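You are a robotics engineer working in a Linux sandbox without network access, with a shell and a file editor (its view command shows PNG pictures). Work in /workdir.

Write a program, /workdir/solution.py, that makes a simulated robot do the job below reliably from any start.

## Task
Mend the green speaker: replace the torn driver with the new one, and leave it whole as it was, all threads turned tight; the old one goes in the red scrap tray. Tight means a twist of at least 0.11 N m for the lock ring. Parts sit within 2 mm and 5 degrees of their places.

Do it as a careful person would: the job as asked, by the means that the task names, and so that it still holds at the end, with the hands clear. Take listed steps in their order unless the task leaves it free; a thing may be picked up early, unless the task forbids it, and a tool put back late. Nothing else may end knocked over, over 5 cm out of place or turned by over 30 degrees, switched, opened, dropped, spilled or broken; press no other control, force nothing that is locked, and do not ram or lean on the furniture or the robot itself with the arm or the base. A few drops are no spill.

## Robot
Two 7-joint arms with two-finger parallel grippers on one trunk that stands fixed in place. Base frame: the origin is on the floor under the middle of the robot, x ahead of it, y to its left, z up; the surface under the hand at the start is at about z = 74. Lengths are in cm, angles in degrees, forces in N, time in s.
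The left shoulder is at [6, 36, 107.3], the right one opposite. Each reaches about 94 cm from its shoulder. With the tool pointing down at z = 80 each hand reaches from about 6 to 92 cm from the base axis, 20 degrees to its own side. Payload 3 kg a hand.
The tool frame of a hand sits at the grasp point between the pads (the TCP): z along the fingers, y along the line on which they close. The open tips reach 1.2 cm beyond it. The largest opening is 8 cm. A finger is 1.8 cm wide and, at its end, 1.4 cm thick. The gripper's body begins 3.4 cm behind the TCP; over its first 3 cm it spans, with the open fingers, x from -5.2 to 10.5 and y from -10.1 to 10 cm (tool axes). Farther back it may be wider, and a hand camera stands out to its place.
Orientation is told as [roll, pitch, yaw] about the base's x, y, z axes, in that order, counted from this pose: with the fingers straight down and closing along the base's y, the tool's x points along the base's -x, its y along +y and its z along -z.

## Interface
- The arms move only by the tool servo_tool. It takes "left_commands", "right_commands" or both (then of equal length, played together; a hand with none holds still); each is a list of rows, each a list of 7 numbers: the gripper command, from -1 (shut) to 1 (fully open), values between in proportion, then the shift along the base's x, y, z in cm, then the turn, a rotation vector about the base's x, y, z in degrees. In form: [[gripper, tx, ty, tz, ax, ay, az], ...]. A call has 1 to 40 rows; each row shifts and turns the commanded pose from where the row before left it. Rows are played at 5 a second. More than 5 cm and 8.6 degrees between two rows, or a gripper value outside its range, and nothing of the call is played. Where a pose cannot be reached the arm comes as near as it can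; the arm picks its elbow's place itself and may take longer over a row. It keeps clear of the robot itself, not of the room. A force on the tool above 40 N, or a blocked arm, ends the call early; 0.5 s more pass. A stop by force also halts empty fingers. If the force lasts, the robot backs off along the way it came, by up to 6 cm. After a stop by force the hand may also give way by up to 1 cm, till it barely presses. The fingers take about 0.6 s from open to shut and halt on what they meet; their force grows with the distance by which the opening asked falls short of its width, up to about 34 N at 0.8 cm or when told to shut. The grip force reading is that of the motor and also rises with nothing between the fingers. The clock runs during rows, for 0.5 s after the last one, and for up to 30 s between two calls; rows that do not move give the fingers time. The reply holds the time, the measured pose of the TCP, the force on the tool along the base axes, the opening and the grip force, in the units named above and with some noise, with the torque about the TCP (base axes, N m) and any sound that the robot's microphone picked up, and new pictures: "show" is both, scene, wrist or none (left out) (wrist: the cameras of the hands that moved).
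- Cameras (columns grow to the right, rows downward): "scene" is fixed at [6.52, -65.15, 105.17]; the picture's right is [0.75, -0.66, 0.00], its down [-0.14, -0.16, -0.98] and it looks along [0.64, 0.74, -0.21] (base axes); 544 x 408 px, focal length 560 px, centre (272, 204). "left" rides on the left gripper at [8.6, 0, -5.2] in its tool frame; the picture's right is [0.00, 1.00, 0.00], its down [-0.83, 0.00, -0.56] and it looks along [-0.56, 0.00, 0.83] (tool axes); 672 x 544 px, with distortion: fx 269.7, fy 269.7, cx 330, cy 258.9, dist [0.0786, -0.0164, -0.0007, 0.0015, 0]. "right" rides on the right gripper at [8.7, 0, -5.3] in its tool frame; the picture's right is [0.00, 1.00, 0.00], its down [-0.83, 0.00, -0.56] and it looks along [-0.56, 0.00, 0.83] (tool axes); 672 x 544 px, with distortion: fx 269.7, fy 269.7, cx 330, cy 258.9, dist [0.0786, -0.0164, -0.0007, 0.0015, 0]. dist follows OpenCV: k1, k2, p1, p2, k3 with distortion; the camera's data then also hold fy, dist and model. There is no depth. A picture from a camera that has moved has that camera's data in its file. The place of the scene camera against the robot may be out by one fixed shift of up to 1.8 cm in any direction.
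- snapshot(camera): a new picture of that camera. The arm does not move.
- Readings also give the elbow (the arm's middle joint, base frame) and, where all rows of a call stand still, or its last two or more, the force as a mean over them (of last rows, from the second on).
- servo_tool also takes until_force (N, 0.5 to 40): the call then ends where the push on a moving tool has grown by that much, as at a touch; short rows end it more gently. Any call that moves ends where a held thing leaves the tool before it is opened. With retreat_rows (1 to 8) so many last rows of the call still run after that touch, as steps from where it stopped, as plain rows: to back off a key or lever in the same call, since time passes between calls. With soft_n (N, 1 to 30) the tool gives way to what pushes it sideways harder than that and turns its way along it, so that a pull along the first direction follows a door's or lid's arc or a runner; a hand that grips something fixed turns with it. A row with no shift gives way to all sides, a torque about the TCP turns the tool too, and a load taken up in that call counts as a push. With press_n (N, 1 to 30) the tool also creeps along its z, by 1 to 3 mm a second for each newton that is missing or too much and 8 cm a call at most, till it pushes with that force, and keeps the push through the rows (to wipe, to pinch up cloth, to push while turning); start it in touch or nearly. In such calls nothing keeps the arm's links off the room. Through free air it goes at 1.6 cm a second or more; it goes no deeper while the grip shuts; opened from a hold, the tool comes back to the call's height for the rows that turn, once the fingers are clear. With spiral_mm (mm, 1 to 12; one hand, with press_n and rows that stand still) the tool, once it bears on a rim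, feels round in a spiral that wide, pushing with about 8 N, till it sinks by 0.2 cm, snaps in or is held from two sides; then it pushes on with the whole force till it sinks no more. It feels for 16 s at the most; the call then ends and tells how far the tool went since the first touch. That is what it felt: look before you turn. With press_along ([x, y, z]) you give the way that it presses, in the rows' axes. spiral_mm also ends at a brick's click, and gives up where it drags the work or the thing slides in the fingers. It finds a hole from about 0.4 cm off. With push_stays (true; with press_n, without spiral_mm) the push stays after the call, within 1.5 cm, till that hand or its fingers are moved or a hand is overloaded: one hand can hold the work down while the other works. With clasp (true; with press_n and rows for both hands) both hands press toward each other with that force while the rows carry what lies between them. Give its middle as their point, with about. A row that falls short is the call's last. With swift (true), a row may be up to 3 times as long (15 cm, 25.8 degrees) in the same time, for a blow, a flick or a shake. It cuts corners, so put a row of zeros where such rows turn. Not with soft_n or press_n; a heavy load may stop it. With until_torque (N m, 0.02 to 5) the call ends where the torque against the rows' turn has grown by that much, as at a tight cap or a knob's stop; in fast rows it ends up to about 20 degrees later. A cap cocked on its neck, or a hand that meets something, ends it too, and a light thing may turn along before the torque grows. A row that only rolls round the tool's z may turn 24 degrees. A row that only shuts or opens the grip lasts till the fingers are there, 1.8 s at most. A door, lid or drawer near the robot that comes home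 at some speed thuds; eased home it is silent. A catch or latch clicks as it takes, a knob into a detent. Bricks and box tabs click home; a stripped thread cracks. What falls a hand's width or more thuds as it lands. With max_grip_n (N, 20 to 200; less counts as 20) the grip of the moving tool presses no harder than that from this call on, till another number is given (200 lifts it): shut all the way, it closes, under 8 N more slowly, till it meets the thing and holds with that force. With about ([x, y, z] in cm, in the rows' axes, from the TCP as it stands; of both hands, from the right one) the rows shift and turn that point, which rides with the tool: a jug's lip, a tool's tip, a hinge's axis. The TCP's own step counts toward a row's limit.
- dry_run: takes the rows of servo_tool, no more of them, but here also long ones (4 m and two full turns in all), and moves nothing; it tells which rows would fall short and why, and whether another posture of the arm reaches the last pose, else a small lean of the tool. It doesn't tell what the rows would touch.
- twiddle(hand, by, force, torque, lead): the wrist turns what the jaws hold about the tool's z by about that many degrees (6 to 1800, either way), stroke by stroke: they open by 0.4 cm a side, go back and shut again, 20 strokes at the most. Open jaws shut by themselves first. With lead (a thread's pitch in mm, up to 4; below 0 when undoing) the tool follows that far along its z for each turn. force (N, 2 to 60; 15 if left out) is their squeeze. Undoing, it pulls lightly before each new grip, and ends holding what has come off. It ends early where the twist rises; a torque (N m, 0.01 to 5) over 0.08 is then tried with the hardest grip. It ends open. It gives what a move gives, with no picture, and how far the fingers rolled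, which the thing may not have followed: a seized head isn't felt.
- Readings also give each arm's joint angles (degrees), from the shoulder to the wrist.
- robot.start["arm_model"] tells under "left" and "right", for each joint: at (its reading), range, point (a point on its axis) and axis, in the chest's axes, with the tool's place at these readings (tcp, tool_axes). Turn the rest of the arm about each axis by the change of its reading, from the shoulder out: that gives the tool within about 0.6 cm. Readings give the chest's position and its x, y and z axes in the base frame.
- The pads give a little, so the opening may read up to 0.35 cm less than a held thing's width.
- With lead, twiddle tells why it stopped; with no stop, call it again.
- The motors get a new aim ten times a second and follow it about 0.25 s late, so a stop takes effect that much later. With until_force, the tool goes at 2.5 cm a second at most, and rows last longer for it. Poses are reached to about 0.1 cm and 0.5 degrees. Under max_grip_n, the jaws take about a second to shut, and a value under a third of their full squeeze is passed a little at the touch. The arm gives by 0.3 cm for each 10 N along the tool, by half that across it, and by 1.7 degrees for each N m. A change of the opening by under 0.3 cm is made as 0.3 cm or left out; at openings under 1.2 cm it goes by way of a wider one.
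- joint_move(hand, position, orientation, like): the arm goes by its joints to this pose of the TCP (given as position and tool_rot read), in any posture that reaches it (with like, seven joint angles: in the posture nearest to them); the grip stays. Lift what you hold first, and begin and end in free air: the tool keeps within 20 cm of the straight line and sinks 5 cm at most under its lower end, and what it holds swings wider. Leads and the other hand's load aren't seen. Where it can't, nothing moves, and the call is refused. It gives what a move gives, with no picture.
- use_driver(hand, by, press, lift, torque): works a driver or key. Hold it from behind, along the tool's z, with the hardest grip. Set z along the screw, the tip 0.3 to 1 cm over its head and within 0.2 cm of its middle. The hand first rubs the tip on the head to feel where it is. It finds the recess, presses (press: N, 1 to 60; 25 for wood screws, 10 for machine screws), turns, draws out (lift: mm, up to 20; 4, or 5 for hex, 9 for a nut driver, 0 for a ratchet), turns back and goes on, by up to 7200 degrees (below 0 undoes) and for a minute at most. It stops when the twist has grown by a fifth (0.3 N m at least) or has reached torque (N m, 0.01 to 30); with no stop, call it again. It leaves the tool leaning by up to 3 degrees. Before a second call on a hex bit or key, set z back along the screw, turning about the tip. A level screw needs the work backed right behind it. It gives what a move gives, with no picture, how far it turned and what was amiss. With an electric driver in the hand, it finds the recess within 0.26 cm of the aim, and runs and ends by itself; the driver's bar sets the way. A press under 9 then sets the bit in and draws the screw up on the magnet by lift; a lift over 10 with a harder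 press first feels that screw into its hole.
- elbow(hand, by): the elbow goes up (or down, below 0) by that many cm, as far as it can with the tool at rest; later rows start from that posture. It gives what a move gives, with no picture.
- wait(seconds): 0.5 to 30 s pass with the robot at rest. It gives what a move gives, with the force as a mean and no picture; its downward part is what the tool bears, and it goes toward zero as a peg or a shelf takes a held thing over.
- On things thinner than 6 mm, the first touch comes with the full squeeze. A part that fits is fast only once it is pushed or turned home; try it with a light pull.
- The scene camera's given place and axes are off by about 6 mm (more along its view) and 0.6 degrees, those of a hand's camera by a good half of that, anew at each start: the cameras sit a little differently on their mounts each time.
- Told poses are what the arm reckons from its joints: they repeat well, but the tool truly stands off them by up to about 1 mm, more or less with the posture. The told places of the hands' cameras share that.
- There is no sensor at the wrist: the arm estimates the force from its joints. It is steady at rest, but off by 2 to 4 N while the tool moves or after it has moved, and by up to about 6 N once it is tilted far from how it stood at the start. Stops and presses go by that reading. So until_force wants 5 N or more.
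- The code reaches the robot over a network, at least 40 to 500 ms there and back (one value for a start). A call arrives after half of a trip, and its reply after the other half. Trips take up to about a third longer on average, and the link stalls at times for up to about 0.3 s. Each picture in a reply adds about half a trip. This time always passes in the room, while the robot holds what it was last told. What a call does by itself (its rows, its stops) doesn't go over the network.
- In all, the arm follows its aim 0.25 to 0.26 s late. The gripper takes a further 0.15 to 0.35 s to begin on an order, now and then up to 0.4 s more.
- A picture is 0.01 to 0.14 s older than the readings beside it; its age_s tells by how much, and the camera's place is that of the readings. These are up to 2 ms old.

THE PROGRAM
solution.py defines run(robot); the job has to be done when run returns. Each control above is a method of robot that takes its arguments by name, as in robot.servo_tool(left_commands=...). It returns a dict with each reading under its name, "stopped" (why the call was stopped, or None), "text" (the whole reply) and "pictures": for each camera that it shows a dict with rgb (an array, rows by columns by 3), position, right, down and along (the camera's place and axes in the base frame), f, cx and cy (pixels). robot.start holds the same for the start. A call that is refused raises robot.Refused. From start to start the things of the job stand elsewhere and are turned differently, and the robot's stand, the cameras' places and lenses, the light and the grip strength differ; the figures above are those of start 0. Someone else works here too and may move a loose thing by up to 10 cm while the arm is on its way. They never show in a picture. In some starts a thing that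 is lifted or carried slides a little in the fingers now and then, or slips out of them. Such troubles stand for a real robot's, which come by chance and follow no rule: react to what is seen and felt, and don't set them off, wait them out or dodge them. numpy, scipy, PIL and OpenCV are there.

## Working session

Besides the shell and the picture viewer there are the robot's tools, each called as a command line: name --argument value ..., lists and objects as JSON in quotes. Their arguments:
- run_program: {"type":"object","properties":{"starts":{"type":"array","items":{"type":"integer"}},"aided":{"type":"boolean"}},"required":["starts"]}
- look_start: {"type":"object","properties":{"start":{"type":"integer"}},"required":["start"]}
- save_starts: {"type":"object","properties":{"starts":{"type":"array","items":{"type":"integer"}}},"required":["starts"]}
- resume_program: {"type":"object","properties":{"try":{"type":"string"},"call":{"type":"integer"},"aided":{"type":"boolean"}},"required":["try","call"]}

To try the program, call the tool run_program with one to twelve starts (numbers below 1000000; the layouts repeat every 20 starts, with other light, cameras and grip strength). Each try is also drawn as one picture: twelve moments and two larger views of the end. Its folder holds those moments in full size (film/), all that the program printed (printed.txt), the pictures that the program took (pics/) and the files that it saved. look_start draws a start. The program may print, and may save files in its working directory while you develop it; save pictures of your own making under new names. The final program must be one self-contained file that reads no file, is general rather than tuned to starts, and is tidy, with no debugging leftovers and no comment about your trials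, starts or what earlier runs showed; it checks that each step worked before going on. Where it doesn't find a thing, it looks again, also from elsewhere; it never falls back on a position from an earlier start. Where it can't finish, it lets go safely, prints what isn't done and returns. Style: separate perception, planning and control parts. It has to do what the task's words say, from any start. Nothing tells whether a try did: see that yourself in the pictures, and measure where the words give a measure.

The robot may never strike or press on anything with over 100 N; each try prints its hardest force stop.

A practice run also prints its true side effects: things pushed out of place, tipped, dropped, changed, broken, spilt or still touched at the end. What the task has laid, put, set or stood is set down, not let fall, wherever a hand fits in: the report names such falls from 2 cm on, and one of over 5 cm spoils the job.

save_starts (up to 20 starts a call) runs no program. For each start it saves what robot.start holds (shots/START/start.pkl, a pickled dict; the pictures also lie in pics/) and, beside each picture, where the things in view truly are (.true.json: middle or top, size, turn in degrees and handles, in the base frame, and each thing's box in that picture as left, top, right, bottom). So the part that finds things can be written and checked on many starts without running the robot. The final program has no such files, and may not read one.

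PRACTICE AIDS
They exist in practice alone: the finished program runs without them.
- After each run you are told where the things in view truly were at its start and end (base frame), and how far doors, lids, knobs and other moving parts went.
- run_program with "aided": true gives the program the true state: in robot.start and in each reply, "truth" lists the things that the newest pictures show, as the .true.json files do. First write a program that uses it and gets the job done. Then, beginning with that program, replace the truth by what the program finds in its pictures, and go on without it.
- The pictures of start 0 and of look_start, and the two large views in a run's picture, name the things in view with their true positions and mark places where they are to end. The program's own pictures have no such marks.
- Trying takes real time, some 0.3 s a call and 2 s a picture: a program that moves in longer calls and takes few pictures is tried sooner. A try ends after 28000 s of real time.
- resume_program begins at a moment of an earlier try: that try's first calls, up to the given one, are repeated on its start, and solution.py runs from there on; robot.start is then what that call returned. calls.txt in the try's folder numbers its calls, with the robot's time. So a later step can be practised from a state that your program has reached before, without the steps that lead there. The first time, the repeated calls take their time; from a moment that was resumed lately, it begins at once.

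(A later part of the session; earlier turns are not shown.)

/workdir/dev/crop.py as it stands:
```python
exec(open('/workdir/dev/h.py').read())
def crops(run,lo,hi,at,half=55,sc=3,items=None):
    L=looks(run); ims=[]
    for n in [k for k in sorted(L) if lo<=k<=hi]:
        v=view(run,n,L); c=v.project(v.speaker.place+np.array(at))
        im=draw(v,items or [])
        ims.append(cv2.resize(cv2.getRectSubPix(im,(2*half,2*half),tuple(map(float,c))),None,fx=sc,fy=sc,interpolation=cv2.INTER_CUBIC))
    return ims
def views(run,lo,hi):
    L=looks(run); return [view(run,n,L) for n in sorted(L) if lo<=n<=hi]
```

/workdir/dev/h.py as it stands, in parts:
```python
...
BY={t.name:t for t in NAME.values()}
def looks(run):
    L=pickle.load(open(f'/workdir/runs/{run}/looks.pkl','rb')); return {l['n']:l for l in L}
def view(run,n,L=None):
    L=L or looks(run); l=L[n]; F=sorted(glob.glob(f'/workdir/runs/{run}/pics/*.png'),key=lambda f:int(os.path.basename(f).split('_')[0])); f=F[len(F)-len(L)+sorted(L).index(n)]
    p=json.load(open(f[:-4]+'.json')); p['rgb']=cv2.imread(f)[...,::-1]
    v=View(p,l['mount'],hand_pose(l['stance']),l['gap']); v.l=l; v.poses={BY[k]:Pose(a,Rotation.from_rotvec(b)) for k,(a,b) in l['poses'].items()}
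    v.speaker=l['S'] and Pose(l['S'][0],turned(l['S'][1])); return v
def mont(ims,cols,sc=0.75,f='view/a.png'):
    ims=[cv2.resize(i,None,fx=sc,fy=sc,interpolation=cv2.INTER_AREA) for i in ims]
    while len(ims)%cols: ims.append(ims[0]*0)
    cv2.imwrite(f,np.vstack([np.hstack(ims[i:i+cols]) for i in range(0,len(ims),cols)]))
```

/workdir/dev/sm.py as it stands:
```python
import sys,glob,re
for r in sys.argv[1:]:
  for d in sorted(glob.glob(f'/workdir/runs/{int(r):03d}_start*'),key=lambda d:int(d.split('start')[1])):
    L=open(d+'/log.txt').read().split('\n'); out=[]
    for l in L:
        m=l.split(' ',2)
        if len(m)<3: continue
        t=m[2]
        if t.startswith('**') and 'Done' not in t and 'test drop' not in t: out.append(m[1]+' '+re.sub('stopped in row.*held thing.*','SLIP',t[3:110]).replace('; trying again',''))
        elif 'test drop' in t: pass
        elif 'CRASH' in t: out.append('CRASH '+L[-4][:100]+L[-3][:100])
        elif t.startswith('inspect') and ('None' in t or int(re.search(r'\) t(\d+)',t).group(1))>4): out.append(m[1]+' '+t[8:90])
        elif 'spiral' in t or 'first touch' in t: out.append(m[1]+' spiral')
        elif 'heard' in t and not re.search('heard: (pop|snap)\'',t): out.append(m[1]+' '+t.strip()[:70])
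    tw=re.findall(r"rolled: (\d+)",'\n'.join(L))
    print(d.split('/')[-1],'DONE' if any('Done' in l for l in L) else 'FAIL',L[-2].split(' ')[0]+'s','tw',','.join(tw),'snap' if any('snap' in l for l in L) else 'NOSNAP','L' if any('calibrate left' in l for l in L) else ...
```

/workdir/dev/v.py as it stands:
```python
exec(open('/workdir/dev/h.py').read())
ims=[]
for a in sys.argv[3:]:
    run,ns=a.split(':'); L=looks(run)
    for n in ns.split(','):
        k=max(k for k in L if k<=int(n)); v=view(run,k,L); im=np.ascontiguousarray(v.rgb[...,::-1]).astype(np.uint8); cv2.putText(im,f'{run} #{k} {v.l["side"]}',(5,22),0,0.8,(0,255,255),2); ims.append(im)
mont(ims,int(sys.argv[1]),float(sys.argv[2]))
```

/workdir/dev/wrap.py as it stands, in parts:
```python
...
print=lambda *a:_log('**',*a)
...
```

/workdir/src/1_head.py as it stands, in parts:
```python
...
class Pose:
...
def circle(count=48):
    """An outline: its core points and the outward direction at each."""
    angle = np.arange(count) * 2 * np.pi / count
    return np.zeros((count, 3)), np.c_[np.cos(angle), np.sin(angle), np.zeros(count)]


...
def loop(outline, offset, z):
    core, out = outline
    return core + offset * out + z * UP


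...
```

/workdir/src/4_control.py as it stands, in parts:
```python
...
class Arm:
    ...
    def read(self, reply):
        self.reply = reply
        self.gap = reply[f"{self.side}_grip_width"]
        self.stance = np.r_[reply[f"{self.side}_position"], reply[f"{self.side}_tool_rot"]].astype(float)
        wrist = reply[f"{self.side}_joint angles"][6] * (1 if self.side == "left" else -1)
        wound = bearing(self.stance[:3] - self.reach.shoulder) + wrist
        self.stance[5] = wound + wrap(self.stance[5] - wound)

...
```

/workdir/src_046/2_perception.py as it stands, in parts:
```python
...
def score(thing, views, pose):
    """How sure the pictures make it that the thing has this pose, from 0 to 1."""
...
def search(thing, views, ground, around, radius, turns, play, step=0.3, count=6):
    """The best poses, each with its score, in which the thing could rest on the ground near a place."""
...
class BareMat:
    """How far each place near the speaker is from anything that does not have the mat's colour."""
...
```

run_program --starts '[106,109,115,116,117,118]' --aided true

```text
start 106: the program ran to its end; ended at 1392 s after 612 calls; force stops 0; side effects: none; picture: runs/049_start106/film.png
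truly, at the start (base frame, cm): new driver middle [63.4, -9.2, 75.3], turned 41.0 degrees; green grille middle [59.5, 7.0, 79.0], turned -90.0 degrees; scrap top [67.5, 24.0, 74.4], turned -90.0 degrees; red plug middle [58.0, 30.6, 74.5], turned -180.0 degrees; red plug middle [54.0, 31.0, 74.5], turned -180.0 degrees; red scrap tray middle [67.5, 24.0, 75.5], turned -90.0 degrees; red plug middle [50.0, 30.2, 74.5], turned -180.0 degrees; red audio lead middle [58.0, 46.0, 74.2]; red audio lead middle [54.0, 46.4, 74.2]; red audio lead middle [50.0, 45.6, 74.2]; leaflet middle [90.8, 16.7, 87.3], turned -82.0 degrees; red plug middle [58.0, 61.4, 74.5], turned 0.0 degrees; red plug middle [54.0, 61.8, 74.5], turned 0.0 degrees; red plug middle [50.0, 61.0, 74.5], turned 0.0 degrees; slim white plug middle [56.0, 66.8, 74.4], turned -180.0 degrees; slim white plug middle [52.0, 66.4, 74.4], turned -180.0 degrees
truly, at the end (base frame, cm): orange gasket middle [59.5, 7.0, 79.2], turned -36.0 degrees; green grille middle [59.5, 7.0, 79.0], turned -90.0 degrees; torn driver middle [67.8, 24.0, 75.7], turned -82.0 degrees; scrap top [67.5, 24.0, 74.4], turned -90.0 degrees; red audio lead middle [50.0, 45.6, 74.2]; red audio lead middle [54.0, 46.4, 74.2]; red plug middle [50.0, 61.0, 74.5], turned 0.0 degrees; red audio lead middle [58.0, 46.0, 74.2]; red plug middle [54.0, 61.8, 74.5], turned 0.0 degrees; red plug middle [50.0, 30.2, 74.5], turned -180.0 degrees; slim white plug middle [48.0, 67.0, 74.4], turned -180.0 degrees; slim white plug middle [52.0, 66.4, 74.4], turned -180.0 degrees; red plug middle [54.0, 31.0, 74.5], turned -180.0 degrees; red plug middle [58.0, 61.4, 74.5], turned 0.0 degrees; slim white plug middle [56.0, 66.8, 74.4], turned -180.0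 degrees; small red speaker middle [66.0, -58.5, 77.3], turned -94.0 degrees

start 109: the program ran to its end; ended at 1284 s after 627 calls; force stops 1, the hardest at 40 N; side effects: none; picture: runs/049_start109/film.png
truly, at the start (base frame, cm): new driver middle [61.1, -18.8, 75.3], turned 45.0 degrees; green grille middle [64.5, -8.0, 79.0], turned -90.0 degrees; scrap top [72.5, 9.0, 74.4], turned -90.0 degrees; red plug middle [59.0, 16.0, 74.5], turned 180.0 degrees; red plug middle [63.0, 15.6, 74.5], turned 180.0 degrees; red plug middle [55.0, 15.2, 74.5], turned 180.0 degrees; red scrap tray middle [72.5, 9.0, 75.5], turned -90.0 degrees; red audio lead middle [63.0, 31.0, 74.2]; red audio lead middle [55.0, 30.6, 74.2]; red audio lead middle [59.0, 31.4, 74.2]
truly, at the end (base frame, cm): lock ring middle [64.5, -8.0, 78.9], turned 21.0 degrees; green grille middle [64.5, -8.0, 79.0], turned -90.0 degrees; torn driver middle [72.0, 9.0, 75.7], turned -167.0 degrees; scrap top [72.5, 9.0, 74.4], turned -90.0 degrees; red audio lead middle [63.0, 31.0, 74.2]

start 115: the program ran to its end; ended at 1415 s after 670 calls; force stops 0; side effects: mend ring on the floor; picture: runs/049_start115/film.png
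truly, at the start (base frame, cm): new driver middle [51.4, -12.7, 75.3], turned -67.0 degrees; green grille middle [54.5, 2.0, 79.0], turned -90.0 degrees; scrap top [62.5, 19.0, 74.4], turned -90.0 degrees; red plug middle [53.0, 25.6, 74.5], turned -180.0 degrees; red plug middle [49.0, 26.0, 74.5], turned -180.0 degrees; red plug middle [45.0, 25.2, 74.5], turned -180.0 degrees; red audio lead middle [53.0, 41.0, 74.2]; red audio lead middle [49.0, 41.4, 74.2]; red audio lead middle [45.0, 40.6, 74.2]; red scrap tray middle [62.5, 19.0, 75.5], turned -90.0 degrees; red plug middle [53.0, 56.4, 74.5], turned 0.0 degrees; red plug middle [49.0, 56.8, 74.5], turned 0.0 degrees; red plug middle [45.0, 56.0, 74.5], turned 0.0 degrees; slim white plug middle [51.0, 61.8, 74.4], turned -180.0 degrees; slim white plug middle [47.0, 61.4, 74.4], turned -180.0 degrees; slim white plug middle [43.0, 62.0, 74.4], turned -180.0 degrees
truly, at the end (base frame, cm): new driver middle [54.5, 2.1, 77.9], turned -67.0 degrees; orange gasket middle [54.5, 2.1, 79.2], turned -166.0 degrees; lock ring middle [107.2, -135.7, 2.3], turned -82.0 degrees; green grille middle [44.5, 2.0, 75.1], turned -90.0 degrees; torn driver middle [62.8, 17.7, 75.7], turned 160.0 degrees; scrap top [63.1, 19.5, 74.4], turned -91.0 degrees; red plug middle [45.0, 56.0, 74.5], turned 0.0 degrees; red audio lead middle [45.0, 40.6, 74.2]; red audio lead middle [49.0, 41.4, 74.2]; red plug middle [49.0, 56.8, 74.5], turned 0.0 degrees; slim white plug middle [43.0, 62.0, 74.4], turned -180.0 degrees; slim white plug middle [47.0, 61.4, 74.4], turned -180.0 degrees; red audio lead middle [53.0, 41.0, 74.2]; red plug middle [53.0, 56.4, 74.5], turned 0.0 degrees; slim white plug middle [51.0, 61.8, 74.4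], turned -180.0 degrees; red plug middle [45.0, 25.2, 74.5], turned -180.0 degrees

start 116: the program ran to its end; ended at 778 s after 382 calls; force stops 0; side effects: none; picture: runs/049_start116/film.png
truly, at the start (base frame, cm): new driver middle [75.2, 1.9, 75.3], turned 105.0 degrees; green grille middle [64.5, 2.0, 79.0], turned -90.0 degrees; scrap top [72.5, 19.0, 74.4], turned -90.0 degrees; red plug middle [59.0, 26.0, 74.5], turned -180.0 degrees; red plug middle [63.0, 25.6, 74.5], turned -180.0 degrees; red plug middle [55.0, 25.2, 74.5], turned -180.0 degrees; red scrap tray middle [72.5, 19.0, 75.5], turned -90.0 degrees; red audio lead middle [63.0, 41.0, 74.2]; red audio lead middle [59.0, 41.4, 74.2]; red audio lead middle [55.0, 40.6, 74.2]
truly, at the end (base frame, cm): new driver middle [64.5, 2.0, 77.9], turned -108.0 degrees; orange gasket middle [64.4, -5.5, 75.0], turned 79.0 degrees; lock ring middle [55.7, -8.0, 74.8], turned 90.0 degrees; green grille middle [54.1, 4.1, 75.1], turned -48.0 degrees; torn driver middle [72.3, 18.6, 75.9], turned 162.0 degrees; scrap top [72.9, 19.5, 74.4], turned -90.0 degrees; red plug middle [55.0, 56.0, 74.5], turned 0.0 degrees; red audio lead middle [55.0, 40.6, 74.2]; slim white plug middle [53.0, 62.0, 74.4], turned -180.0 degrees; red audio lead middle [59.0, 41.4, 74.2]; slim white plug middle [57.0, 61.4, 74.4], turned -180.0 degrees; red audio lead middle [63.0, 41.0, 74.2]; red plug middle [63.0, 56.4, 74.5], turned 0.0 degrees; slim white plug middle [61.0, 61.8, 74.4], turned -180.0 degrees; red plug middle [55.0, 25.2, 74.5], turned -180.0 degrees; red plug middle [59.0, 26.0, 74.5], turned -180.0 degrees

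start 117: the program ran to its end; ended at 1463 s after 652 calls; force stops 0; side effects: none; picture: runs/049_start117/film.png
truly, at the start (base frame, cm): new driver middle [58.5, -7.4, 75.3], turned -40.0 degrees; green grille middle [69.5, -3.0, 79.0], turned -90.0 degrees; scrap top [77.5, 14.0, 74.4], turned -90.0 degrees; red audio lead middle [60.0, 35.6, 74.2]; red plug middle [60.0, 20.2, 74.5], turned -180.0 degrees; red audio lead middle [64.0, 36.4, 74.2]; red plug middle [64.0, 21.0, 74.5], turned -180.0 degrees; red audio lead middle [68.0, 36.0, 74.2]; red plug middle [68.0, 20.6, 74.5], turned -180.0 degrees; red plug middle [60.0, 51.0, 74.5], turned 0.0 degrees; red plug middle [64.0, 51.8, 74.5], turned 0.0 degrees; red plug middle [68.0, 51.4, 74.5], turned 0.0 degrees; red scrap tray middle [77.5, 14.0, 75.5], turned -90.0 degrees; slim white plug middle [62.0, 56.4, 74.4], turned -180.0 degrees; slim white plug middle [58.0, 57.0, 74.4], turned -180.0 degrees; slim white plug middle [66.0, 56.8, 74.4], turned -180.0 degrees
truly, at the end (base frame, cm):

start 118: the program ran to its end; ended at 1203 s after 562 calls; force stops 0; side effects: none; picture: runs/049_start118/film.png
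truly, at the start (base frame, cm): new driver middle [70.3, -2.8, 75.3], turned -46.0 degrees; green grille middle [59.5, -3.0, 79.0], turned -90.0 degrees; scrap top [67.5, 14.0, 74.4], turned -90.0 degrees; red plug middle [54.0, 21.0, 74.5], turned 180.0 degrees; red plug middle [58.0, 20.6, 74.5], turned 180.0 degrees; red audio lead middle [58.0, 36.0, 74.2]; red audio lead middle [54.0, 36.4, 74.2]; red audio lead middle [50.0, 35.6, 74.2]; red plug middle [50.0, 20.2, 74.5], turned 180.0 degrees; red scrap tray middle [67.5, 14.0, 75.5], turned -90.0 degrees; red plug middle [58.0, 51.4, 74.5], turned 0.0 degrees; red plug middle [54.0, 51.8, 74.5], turned 0.0 degrees; red plug middle [50.0, 51.0, 74.5], turned 0.0 degrees; slim white plug middle [52.0, 56.4, 74.4], turned 180.0 degrees; slim white plug middle [56.0, 56.8, 74.4], turned 180.0 degrees; slim white plug middle [48.0, 57.0, 74.4], turned 180.0 degrees
truly, at the end (base frame, cm): new driver middle [59.5, -3.0, 77.9], turned -46.0 degrees; orange gasket middle [59.5, -3.0, 79.2], turned 19.0 degrees; lock ring middle [59.5, -3.0, 78.9], turned 157.0 degrees; green grille middle [59.5, -3.0, 79.0], turned -90.0 degrees; torn driver middle [67.2, 12.1, 75.9], turned -73.0 degrees; scrap top [66.8, 14.3, 74.4], turned -79.0 degrees; red plug middle [50.0, 51.0, 74.5], turned 0.0 degrees; slim white plug middle [48.0, 57.0, 74.4], turned 180.0 degrees; red plug middle [54.0, 51.8, 74.5], turned 0.0 degrees; slim white plug middle [52.0, 56.4, 74.4], turned 180.0 degrees; red audio lead middle [50.0, 35.6, 74.2]; red plug middle [58.0, 51.4, 74.5], turned 0.0 degrees; slim white plug middle [56.0, 56.8, 74.4], turned 180.0 degrees; red audio lead middle [54.0, 36.4, 74.2]; red audio lead middle [58.0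, 36.0, 74.2]; red plug middle [50.0, 20.2, 74.5], turned 180.0 degrees
```

```bash
cd /workdir && python3 dev/sm.py 49 | sed 's/ | true [^;]*//g'
```

```text
049_start106 DONE 1392s tw 829 snap L #59 DROP lock ring (-5.61,-7.25,8.29)(0,-0,0); #70 lock ring (-7.36,-6.24,0.79) t179 y-171 s0.62; #78 lock ring: the lock ring had to be pushed free; #92 lock ring (-8.88,-5.20,0.81) t179 y53 s0.82; #99 lock ring: the lock ring had to be pushed free; #113 lock ring (-14.48,-5.24,0.80) t180 y-180 s0.61; #127 lock ring: SLIP; #138 lock ring (-11.81,-12.88,0.79) t179 y-180 s0.74; #158 lock ring: stopped in row 3 (right hand): the force on the tool changed by as much as was asked; the comman; #178 lock ring (1.17,-13.76,2.22) t90 y-76 s0.76; #218 gasket: SLIP; #237 DROP gasket (-7.46,8.99,7.51)(0,0,0); #270 DROP torn driver (2.70,5.73,8.55)(0,0,0); #330 DROP new driver (0.64,-2.02,8.58)(0,0,0); #353 DROP new driver (-1.01,-11.93,6.62)(0,0,-45); #366 new driver None; #378 new driver (10.87,-12.40,1.87) t67 y35 s0.57; #441 DROP gasket (-4.90,5.24,7.47)(0,-0,0); #496 DROP lock ring (-0.01,-0.01,8.17)(0,0,-0); #507 lock ring None; #530 lock ring: SLIP; #580 DROP grille (-4.15,0.39,8.16)(0,-0,-1)
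049_start109 DONE 1284s tw 852 snap L #29 DROP grille (-10.01,-0.10,8.19)(-0,-0,0); #42 grille (-13.19,-3.82,1.12) t180 y-167 s0.95; #70 grille (-8.96,7.30,2.84) t90 y-115 s0.79; #136 gasket: stopped in row 2 (right hand): the force on the tool passed its limit at 40 N (the readings are fro; #154 DROP gasket (-4.41,6.09,7.68)(-0,-0,0); #165 gasket (-0.97,1.17,4.97) t33 y-4 s1.00; #218 DROP torn driver (2.78,5.71,8.52)(0,-0,-0); #229 torn driver (1.21,7.75,1.21) t154 y-75 s0.58; #253 torn driver (7.62,16.96,0.98) t180 y174 s0.82; #276 DROP new driver (-1.25,-4.43,8.58)(0,0,-0); #287 new driver None; #302 new driver (-2.35,-20.16,0.45) t179 y-176 s0.83; #339 new driver (-0.93,-13.75,1.83) t57 y30 s0.37; #427 DROP lock ring (-2.25,0.27,8.07)(0,0,-0); #438 lock ring None; #454 lock ring (-10.15,0.67,0.77) t180 y-180 s0.98; #488 lock ring (-0.77,-14.24,2.30) t90 y60 s0.89; #557 DROP grille (-6.97,-1.94,8.19)(-0,-0,48); #570 grille (-7.94,-5.74,1.73) t8 y146 s1.00
049_start115 FAIL 1415s tw  snap L #86 DROP gasket (-6.09,7.61,7.51)(0,-0,-0); #98 gasket (-2.93,2.71,2.98) t71 y6 s0.91; #123 gasket: SLIP; #137 gasket (-3.05,2.30,2.88) t77 y-45 s0.84; #166 gasket (-6.18,9.36,1.80) t90 y1 s0.99; #204 DROP torn driver (3.01,5.70,8.48)(0,0,-0); #215 torn driver (0.05,8.76,0.78) t167 y-75 s0.65; #243 torn driver (8.11,15.67,0.84) t180 y177 s0.88; #286 DROP gasket (0.03,1.74,7.32)(0,0,0); #296 gasket (0.35,-0.80,5.26) t16 y1 s1.00; #362 ~ servo_t ['heard: thud'] (-0,-1,1); #362 DROP lock ring (0.10,0.04,8.08)(0,0,-0); #371 lock ring (-3.99,2.28,2.67) t95 y167 s0.91; #382 lock ring: the fingers missed the lock ring; #397 lock ring None; #410 lock ring None; #422 lock ring None; #435 lock ring None; #452 lock ring None; #461 lock ring None; #472 lock ring (23.77,13.93,3.19) t123 y57 s0.44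; #485 lock ring: the arm fell short of its goal; #501 lock ring (24.22,14.43,3.16) t59 y20 s0.39; #515 lock ring: the fingers missed the lock ring; #531 lock ring (29.98,8.79,2.53) t50 y-32 s0.43; #542 lock ring: stopped in row 10 (left hand): the force on the tool changed by as much as was asked; the comman; #559 lock ring (32.17,8.01,2.55) t51 y-36 s0.43; #570 lock ring: stopped in row 4 (left hand): the force on the tool changed by as much as was asked; the command; #586 lock ring None; #598 lock ring None; #607 lock ring None; #618 lock ring None; #629 lock ring None; #640 lock ring None; #648 lock ring None; #658 lock ring None; #667 lock ring None; #667 Stopped: the lock ring is not to be found. Not done: screw the lock ring tight, snap the grille on.
049_start116 FAIL 778s tw  snap L #31 DROP grille (-10.04,-0.00,8.31)(0,0,1); #123 DROP torn driver (2.75,5.72,8.54)(-0,-0,-0); #135 torn driver None; #146 torn driver (-6.36,16.71,1.94) t67 y20 s0.33; #178 torn driver (6.92,16.46,2.36) t67 y-26 s0.56; #198 DROP new driver (1.45,-1.42,8.64)(0,5,150); #211 new driver None; #222 new driver None; #231 new driver None; #240 new driver (14.28,-5.63,1.91) t65 y10 s0.50; #251 DROP new driver (9.53,-1.32,7.84)(0,5,186); #266 new driver (17.43,-4.20,0.50) t178 y-86 s0.83; #300 new driver (-7.99,10.89,1.93) t65 y14 s0.26; #366 DROP gasket (0.01,1.66,7.54)(0,0,0); #377 gasket (-0.09,-7.47,1.11) t24 y5 s0.64; #379 Stopped: no hand can get at the gasket. Not done: put the gasket back, screw the lock ring tight, snap the 
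049_start117 FAIL 1463s tw  snap L #61 DROP lock ring (-5.00,-2.57,8.20)(-0,0,240); #73 lock ring (-0.87,-0.25,5.64) t33 y10 s0.63; #109 gasket: SLIP; #128 DROP gasket (-4.20,-3.82,7.64)(0,0,0); #139 gasket (-2.94,-2.75,2.96) t65 y-3 s0.99; #180 gasket (-3.22,13.41,2.07) t90 y1 s0.99; #212 gasket (-7.38,-10.64,1.13) t28 y-5 s1.00; #254 ~ servo_t ['heard: thud'] (0,3,-0); #254 DROP torn driver (3.61,7.62,8.52)(0,-0,0); #255 ~ servo_t ['heard: thud'] (0,3,-0); #266 torn driver None; #279 torn driver None; #285 torn driver: the arm fell short of its goal; #294 torn driver None; #310 torn driver None; #314 torn driver: the arm fell short of its goal; #323 torn driver None; #335 torn driver None; #344 torn driver None; #358 torn driver None; #367 torn driver None; #377 torn driver None; #379 torn driver: the arm fell short of its goal; #389 torn driver None; #407 torn driver None; #418 torn driver None; #422 torn driver: the arm fell short of its goal; #431 torn driver None; #442 torn driver None; #453 torn driver None; #457 torn driver: the arm fell short of its goal; #468 torn driver None; #479 torn driver: the arm fell short of its goal; #488 torn driver None; #499 torn driver None; #503 torn driver: the arm fell short of its goal; #512 torn driver None; #524 torn driver None; #528 torn driver: the arm fell short of its goal; #538 torn driver None; #549 torn driver None; #559 torn driver None; #563 torn driver: the arm fell short of its goal; #572 torn driver None; #584 torn driver None; #592 torn driver None; #602 torn driver: the arm fell short of its goal; #611 torn driver None; #622 torn driver None; #635 torn driver None; #644 torn driver None; #648 torn driver: the arm fell short of its goal; #649 Stopped: 12 tries with the torn driver have failed. Not done: put the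 torn driver in the tray, seat the new
049_start118 DONE 1203s tw 831 snap L #85 DROP gasket (-4.51,6.09,7.70)(0,0,0); #96 gasket (-0.95,0.63,5.20) t21 y4 s0.98; #151 DROP torn driver (3.00,5.65,8.51)(0,0,0); #162 torn driver None; #174 torn driver (1.14,23.74,1.92) t65 y-12 s0.54; #185 torn driver: stopped in row 9 (left hand): the force on the tool changed by as much as was asked; the comma; #197 torn driver (1.42,23.92,1.98) t65 y-3 s0.44; #209 torn driver: stopped in row 9 (right hand): the force on the tool changed by as much as was asked; the comm; #221 torn driver (1.24,23.76,1.89) t64 y-13 s0.46; #233 torn driver: stopped in row 9 (left hand): the force on the tool changed by as much as was asked; the comma; #245 torn driver (1.40,23.92,2.02) t64 y-13 s0.41; #254 torn driver: the torn driver had to be pushed free; #265 torn driver (1.62,19.64,1.95) t66 y3 s0.33; #277 torn driver: the torn driver had to be pushed free; #288 torn driver (2.09,16.74,1.82) t67 y29 s0.69; #303 torn driver: the fingers missed the torn driver; #318 torn driver (2.51,16.90,1.86) t67 y22 s0.72; #335 torn driver: the fingers missed the torn driver; #347 torn driver (-0.67,9.00,1.95) t65 y-21 s0.23; #381 torn driver (7.17,15.64,2.22) t67 y25 s0.67; #451 DROP lock ring (-5.08,-6.25,8.11)(0,-0,0); #502 DROP grille (-2.51,-0.05,8.25)(-0,0,1); #512 grille (-7.50,0.52,1.77) t10 y-17 s1.00
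```

```bash
cd /workdir && grep -n "" runs/049_start117/log.txt | sed -n '/#254/,/#335/p' | cut -c1-250; python3 dev/v.py 3 0.7 049_start117:258,266,270,279,290,300
```

```text
43:519 #254    ~ servo_t ['heard: thud'] (0,3,-0)
44:519 #254 ** DROP torn driver (3.61,7.62,8.52)(0,-0,0)
45:519 #254 ** torn driver: test drop; trying again
46:521 #255    ~ servo_t ['heard: thud'] (0,3,-0)
47:540 #266 inspect torn driver None | true (0.0,0.1,3.9) t0
48:569 #279 inspect torn driver None | true (0.0,0.1,3.9) t0
49:583 #284    ~ servo_t ['left hand out of reach, approached as far as the arm can: row 4 (row 4: the arm is stretched; short by 1.3 cm and 0.0 degrees)'] (0,0,1)
50:584 #285    ~ servo_t ['left hand out of reach, approached as far as the arm can: row 2 (row 2: the arm is stretched; short by 0.8 cm and 0.0 degrees)'] (0,-0,-1)
51:584 #285 ** torn driver: the arm fell short of its goal; trying again
52:585 #286    ~ servo_t ['left hand out of reach, approached as far as the arm can: row 2 (row 2: the arm is stretched; short by 0.6 cm and 0.0 degrees)'] (1,0,0)
53:601 #294 inspect torn driver None | true (0.0,0.1,3.9) t0
54:638 #310 inspect torn driver None | true (0.0,0.1,3.9) t0
55:653 #313    ~ servo_t ['left hand out of reach, approached as far as the arm can: row 3 (row 3: the arm is stretched; short by 2.2 cm and 0.0 degrees)'] (0,2,-1)
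56:654 #314    ~ servo_t ['left hand out of reach, approached as far as the arm can: row 1 (row 1: the arm is stretched; short by 0.6 cm and 0.0 degrees)'] (2,1,-1)
57:654 #314 ** torn driver: the arm fell short of its goal; trying again
58:655 #315    ~ servo_t ['left hand out of reach, approached as far as the arm can: row 2 (row 2: the arm is stretched; short by 0.6 cm and 0.0 degrees)'] (0,1,1)
59:670 #323 inspect torn driver None | true (0.0,0.1,3.9) t0
60:698 #335 inspect torn driver None | true (0.0,0.1,3.9) t0
```

View /workdir/view/a.png

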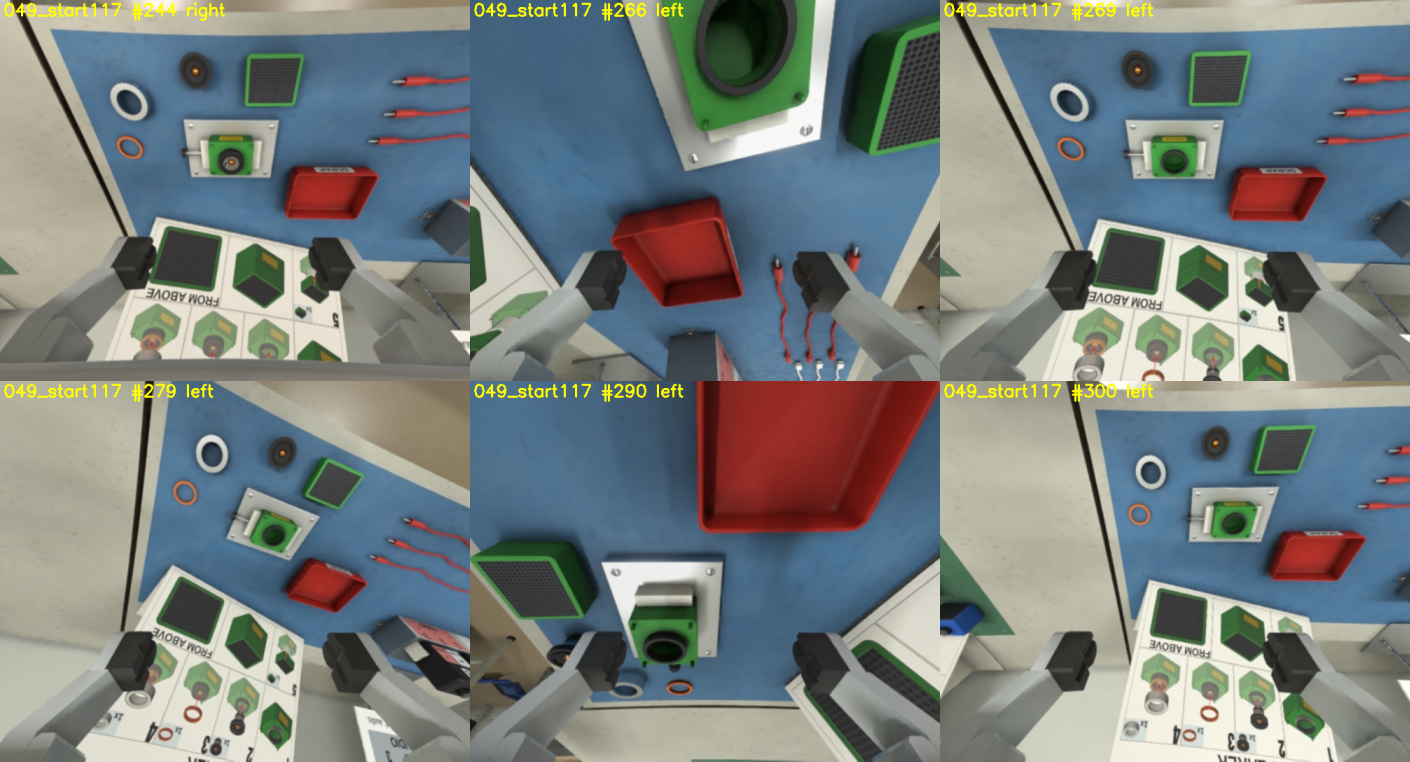

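View /workdir/runs/049_start117/film.png

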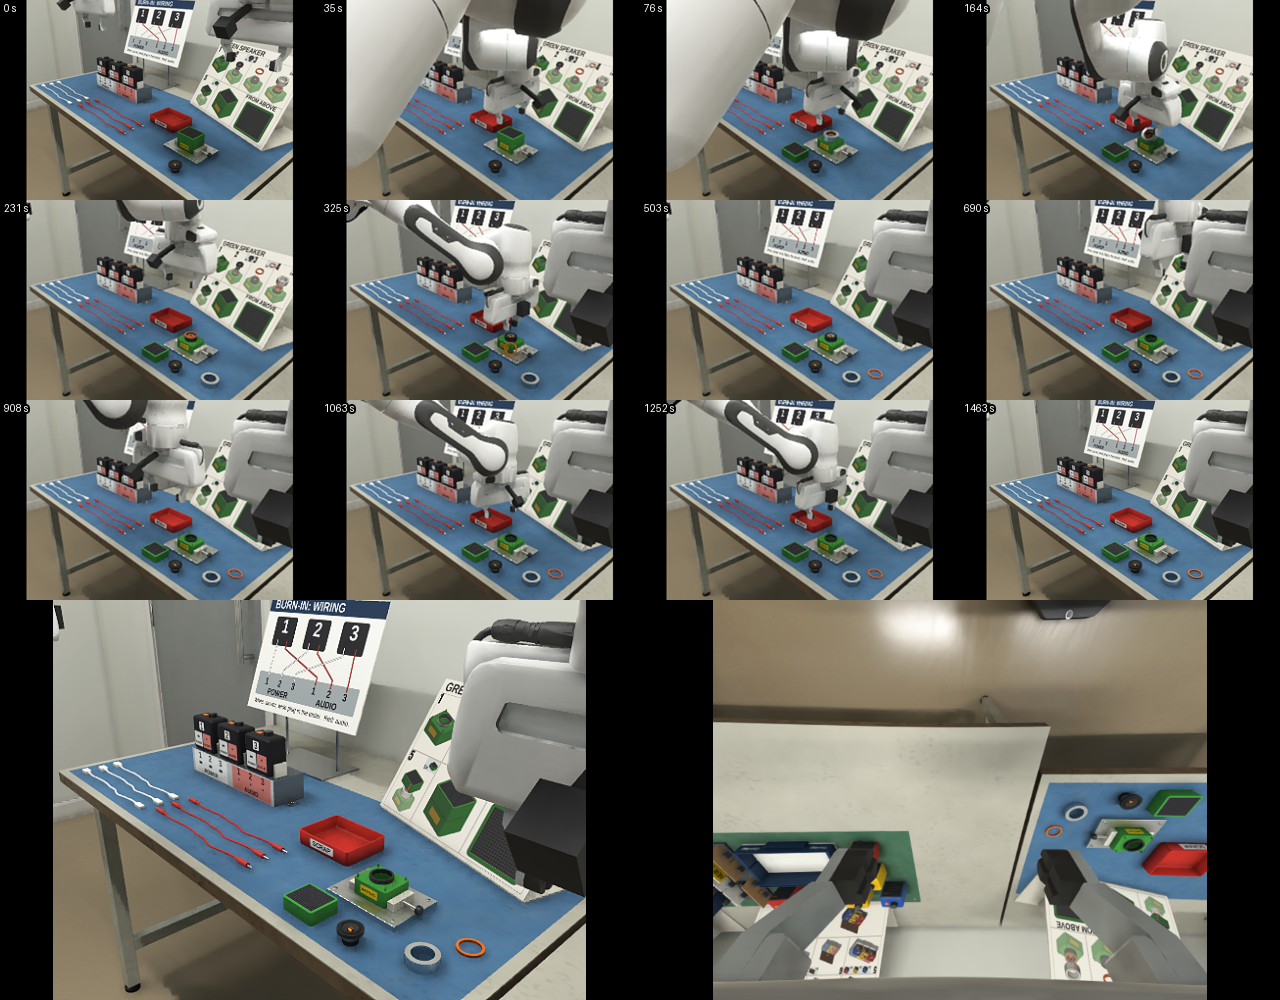

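```bash
cd /workdir && ls runs/049_start117 runs/049_start117/film; python3 - <<'E'
exec(open('/workdir/dev/h.py').read())
L=looks('049_start117'); last=None
for k in sorted(L):
    t=L[k]['truth'].get('torn driver')
    if t and t['centre']!=last: last=t['centre']; print(k,t['centre'],t['tilt'])
E
sed -n '/^25[2-6] /p' runs/049_start117/calls.txt
```

```text
runs/049_start117:
calls.txt
film
film.png
leaflet.json
log.txt
looks.pkl
pics
printed.txt
solution.py
stances.npy

runs/049_start117/film:
00_0s.png
01_35s.png
02_76s.png
03_164s.png
04_231s.png
05_325s.png
06_503s.png
07_690s.png
08_908s.png
09_1063s.png
10_1252s.png
11_1463s.png
40 [69.5, -3.0, 77.9] 0
93 [69.5, -2.9, 77.9] 0
114 [69.5, -3.0, 77.9] 0
127 [69.5, -2.9, 77.9] 0
252 515.6 s servo_tool
253 517.2 s servo_tool
254 519.4 s servo_tool
255 520.9 s servo_tool
256 523.0 s servo_tool
```

```bash
cd /workdir && cat > dev/t11.py <<'E'
exec(open('/workdir/dev/h.py').read())
import re
for d in sorted(glob.glob('runs/04[4-9]_*')):
    run=d[5:]; L=looks(run); K=sorted(L)
    for l in open(d+'/log.txt'):
        m=re.search(r'#(\d+) inspect (.*?) \((.*?)\) t(\d+) y\S+ s(\S+)',l)
        if not m or int(m.group(4))<7: continue
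        n=int(m.group(1)); th=BY[m.group(2)]; nx=[k for k in K if k>n]
        if not nx or th.name not in L[nx[0]]['poses']: continue
        a,b=L[nx[0]]['poses'][th.name]; p=Pose(a,Rotation.from_rotvec(b)); S=L[nx[0]]['S']
        if np.linalg.norm(p.place-S[0]-eval(m.group(3)))>0.1: continue
        V=[view(run,k,L) for k in K if k<=n][-3:]
        ov=[k for k in K if k<=n and L[k]['stance'][2]>95 and L[k]['S']][-1]; B=BareMat(view(run,ov,L),V[0].speaker)
        print(run[2:],n,th.name,m.group(3),'t'+m.group(4),'%.2f'%score(th,V,p),'bare %.2f'%(B(p.place+loop(circle(),th.radius+2.5,0))>0).mean())
E
python3 dev/t11.py | awk '{print}' | sort -k3,3 -k1,1 | cut -c1-80
```

```text
5_start102 157 gasket 0.34,-7.48,0.97 t25 0.92 bare 0.52
5_start106 157 gasket -5.43,-6.27,0.84 t21 0.95 bare 0.60
5_start109 168 gasket -3.26,1.31,2.84 t76 0.90 bare 0.31
7_start109 166 gasket -3.80,2.07,2.86 t90 0.81 bare 0.35
7_start109 187 gasket -4.19,1.74,2.74 t64 0.89 bare 0.40
7_start110 183 gasket -0.34,-1.25,5.06 t35 0.99 bare 0.00
7_start110 310 gasket 2.82,-8.39,0.79 t19 0.87 bare 0.67
9_start109 165 gasket -0.97,1.17,4.97 t33 0.96 bare 0.15
9_start115 137 gasket -3.05,2.30,2.88 t77 0.90 bare 0.21
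9_start115 166 gasket -6.18,9.36,1.80 t90 0.91 bare 0.88
9_start115 296 gasket 0.35,-0.80,5.26 t16 1.00 bare 0.00
9_start115 98 gasket -2.93,2.71,2.98 t71 0.96 bare 0.23
9_start116 377 gasket -0.09,-7.47,1.11 t24 0.75 bare 0.52
9_start117 139 gasket -2.94,-2.75,2.96 t65 0.99 bare 0.35
9_start117 180 gasket -3.22,13.41,2.07 t90 0.84 bare 1.00
9_start117 212 gasket -7.38,-10.64,1.13 t28 0.99 bare 0.92
9_start118 96 gasket -0.95,0.63,5.20 t21 0.98 bare 0.15
5_start102 41 grille -8.23,0.27,1.19 t180 0.90 bare 0.50
5_start102 76 grille -10.03,-10.74,2.76 t90 1.00 bare 0.65
5_start109 45 grille -12.60,0.08,1.13 t180 0.92 bare 0.60
5_start109 77 grille -9.12,12.35,2.75 t90 0.95 bare 0.77
7_start109 47 grille -11.84,-0.04,1.12 t179 0.95 bare 0.60
7_start109 75 grille -9.15,12.31,2.77 t90 0.95 bare 0.77
9_start109 42 grille -13.19,-3.82,1.12 t180 0.93 bare 0.56
9_start109 570 grille -7.94,-5.74,1.73 t8 1.00 bare 0.48
9_start109 70 grille -8.96,7.30,2.84 t90 0.88 bare 0.65
9_start118 512 grille -7.50,0.52,1.77 t10 1.00 bare 0.62
5_start106 102 lock ring -10.54,-13.91,2.31 t90 0.77 bare 0.69
5_start106 72 lock ring -8.08,-7.70,0.81 t179 0.91 bare 0.73
7_start106 105 lock ring -9.77,-6.85,0.82 t179 0.97 bare 0.67
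7_start106 135 lock ring -4.85,-16.11,2.35 t90 0.86 bare 0.98
7_start106 161 lock ring -4.82,-16.13,2.32 t90 0.86 bare 0.85
7_start106 187 lock ring -4.85,-16.09,2.30 t90 0.86 bare 0.92
7_start106 211 lock ring -4.82,-16.12,2.31 t90 0.83 bare 0.88
7_start106 236 lock ring -4.84,-16.11,2.30 t90 0.87 bare 0.90
7_start106 261 lock ring -4.84,-16.10,2.30 t90 0.87 bare 0.90
7_start106 288 lock ring -4.84,-16.13,2.31 t90 0.86 bare 0.85
7_start106 312 lock ring -4.85,-16.09,2.32 t90 0.86 bare 0.90
7_start106 338 lock ring -4.86,-16.11,2.35 t90 0.86 bare 0.90
7_start106 72 lock ring -10.36,-6.92,0.83 t179 0.92 bare 0.58
7_start109 615 lock ring -11.88,0.90,0.75 t180 0.94 bare 0.69
7_start109 645 lock ring -1.96,-14.60,2.22 t90 0.90 bare 0.90
7_start110 124 lock ring 0.79,-15.46,2.29 t90 0.85 bare 0.85
7_start110 469 lock ring -16.16,-16.88,-1.17 t120 0.40 bare 0.19
7_start110 71 lock ring -7.60,3.39,2.34 t138 0.48 bare 0.44
7_start110 94 lock ring -4.63,-12.33,0.82 t180 0.89 bare 0.85
9_start106 113 lock ring -14.48,-5.24,0.80 t180 0.70 bare 0.27
9_start106 138 lock ring -11.81,-12.88,0.79 t179 0.86 bare 0.69
9_start106 178 lock ring 1.17,-13.76,2.22 t90 0.84 bare 0.90
9_start106 70 lock ring -7.36,-6.24,0.79 t179 0.81 bare 0.60
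9_start106 92 lock ring -8.88,-5.20,0.81 t179 0.87 bare 0.52
9_start109 454 lock ring -10.15,0.67,0.77 t180 0.97 bare 0.85
9_start109 488 lock ring -0.77,-14.24,2.30 t90 0.90 bare 0.94
9_start115 371 lock ring -3.99,2.28,2.67 t95 0.35 bare 0.23
9_start115 472 lock ring 23.77,13.93,3.19 t123 0.41 bare 0.25
9_start115 501 lock ring 24.22,14.43,3.16 t59 0.36 bare 0.54
9_start115 531 lock ring 29.98,8.79,2.53 t50 0.38 bare 0.42
9_start115 559 lock ring 32.17,8.01,2.55 t51 0.35 bare 0.31
9_start117 73 lock ring -0.87,-0.25,5.64 t33 0.67 bare 0.23
7_start109 419 new driver -1.94,-20.51,0.41 t179 0.75 bare 0.52
7_start109 453 new driver -0.56,-13.17,1.82 t66 0.56 bare 0.96
7_start109 498 new driver -0.17,15.30,1.83 t65 0.45 bare 0.81
9_start106 378 new driver 10.87,-12.40,1.87 t67 0.56 bare 0.92
9_start109 302 new driver -2.35,-20.16,0.45 t179 0.75 bare 0.56
9_start109 339 new driver -0.93,-13.75,1.83 t57 0.39 bare 0.92
9_start116 240 new driver 14.28,-5.63,1.91 t65 0.51 bare 1.00
9_start116 266 new driver 17.43,-4.20,0.50 t178 0.85 bare 1.00
9_start116 300 new driver -7.99,10.89,1.93 t65 0.51 bare 1.00
5_start105 117 torn driver 4.52,5.47,1.45 t179 0.79 bare 0.67
5_start105 141 torn driver 4.02,5.56,1.44 t179 0.71 bare 0.65
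5_start105 167 torn driver 4.11,5.60,1.43 t179 0.71 bare 0.65
5_start105 206 torn driver 4.05,5.50,1.43 t179 0.70 bare 0.65
5_start105 229 torn driver 4.07,5.71,1.43 t179 0.73 bare 0.65
5_start105 252 torn driver 3.99,5.61,1.43 t178 0.69 bare 0.65
5_start105 277 torn driver 3.92,5.70,1.43 t179 0.73 bare 0.62
5_start105 304 torn driver 3.84,6.00,1.43 t179 0.71 bare 0.65
5_start105 327 torn driver 3.73,5.95,1.42 t178 0.68 bare 0.62
5_start105 354 torn driver 3.50,6.13,1.45 t179 0.69 bare 0.65
5_start105 380 torn driver 3.28,6.28,1.43 t178 0.71 bare 0.60
5_start106 226 torn driver -0.19,11.27,0.58 t180 0.77 bare 0.58
5_start106 250 torn driver -0.92,11.14,0.61 t178 0.80 bare 0.69
7_start105 152 torn driver -4.00,21.62,1.85 t67 0.43 bare 0.90
7_start105 182 torn driver 9.48,17.31,2.23 t65 0.42 bare 0.00
7_start109 255 torn driver -7.78,7.46,2.14 t65 0.47 bare 0.69
7_start109 285 torn driver 9.52,16.90,2.44 t65 0.42 bare 0.00
9_start109 229 torn driver 1.21,7.75,1.21 t154 0.66 bare 0.44
9_start109 253 torn driver 7.62,16.96,0.98 t180 0.14 bare 0.10
9_start115 215 torn driver 0.05,8.76,0.78 t167 0.69 bare 0.54
9_start115 243 torn driver 8.11,15.67,0.84 t180 0.15 bare 0.00
9_start116 146 torn driver -6.36,16.71,1.94 t67 0.53 bare 1.00
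9_start116 178 torn driver 6.92,16.46,2.36 t67 0.49 bare 0.19
9_start118 174 torn driver 1.14,23.74,1.92 t65 0.41 bare 0.69
9_start118 197 torn driver 1.42,23.92,1.98 t65 0.51 bare 0.69
9_start118 221 torn driver 1.24,23.76,1.89 t64 0.47 bare 0.75
9_start118 245 torn driver 1.40,23.92,2.02 t64 0.49 bare 0.73
9_start118 265 torn driver 1.62,19.64,1.95 t66 0.61 bare 0.52
9_start118 288 torn driver 2.09,16.74,1.82 t67 0.51 bare 0.52
9_start118 318 torn driver 2.51,16.90,1.86 t67 0.49 bare 0.65
9_start118 347 torn driver -0.67,9.00,1.95 t65 0.37 bare 0.62
9_start118 381 torn driver 7.17,15.64,2.22 t67 0.53 bare 0.02
```

```bash
cd /workdir && cat > dev/x2.py <<'E'
exec(open('/workdir/dev/crop.py').read())
ims=crops('049_start116',368,377,(0,-7.3,1),70,3)
mont(ims,3,1)
E
python3 dev/x2.py
```

```text
(no output)
```

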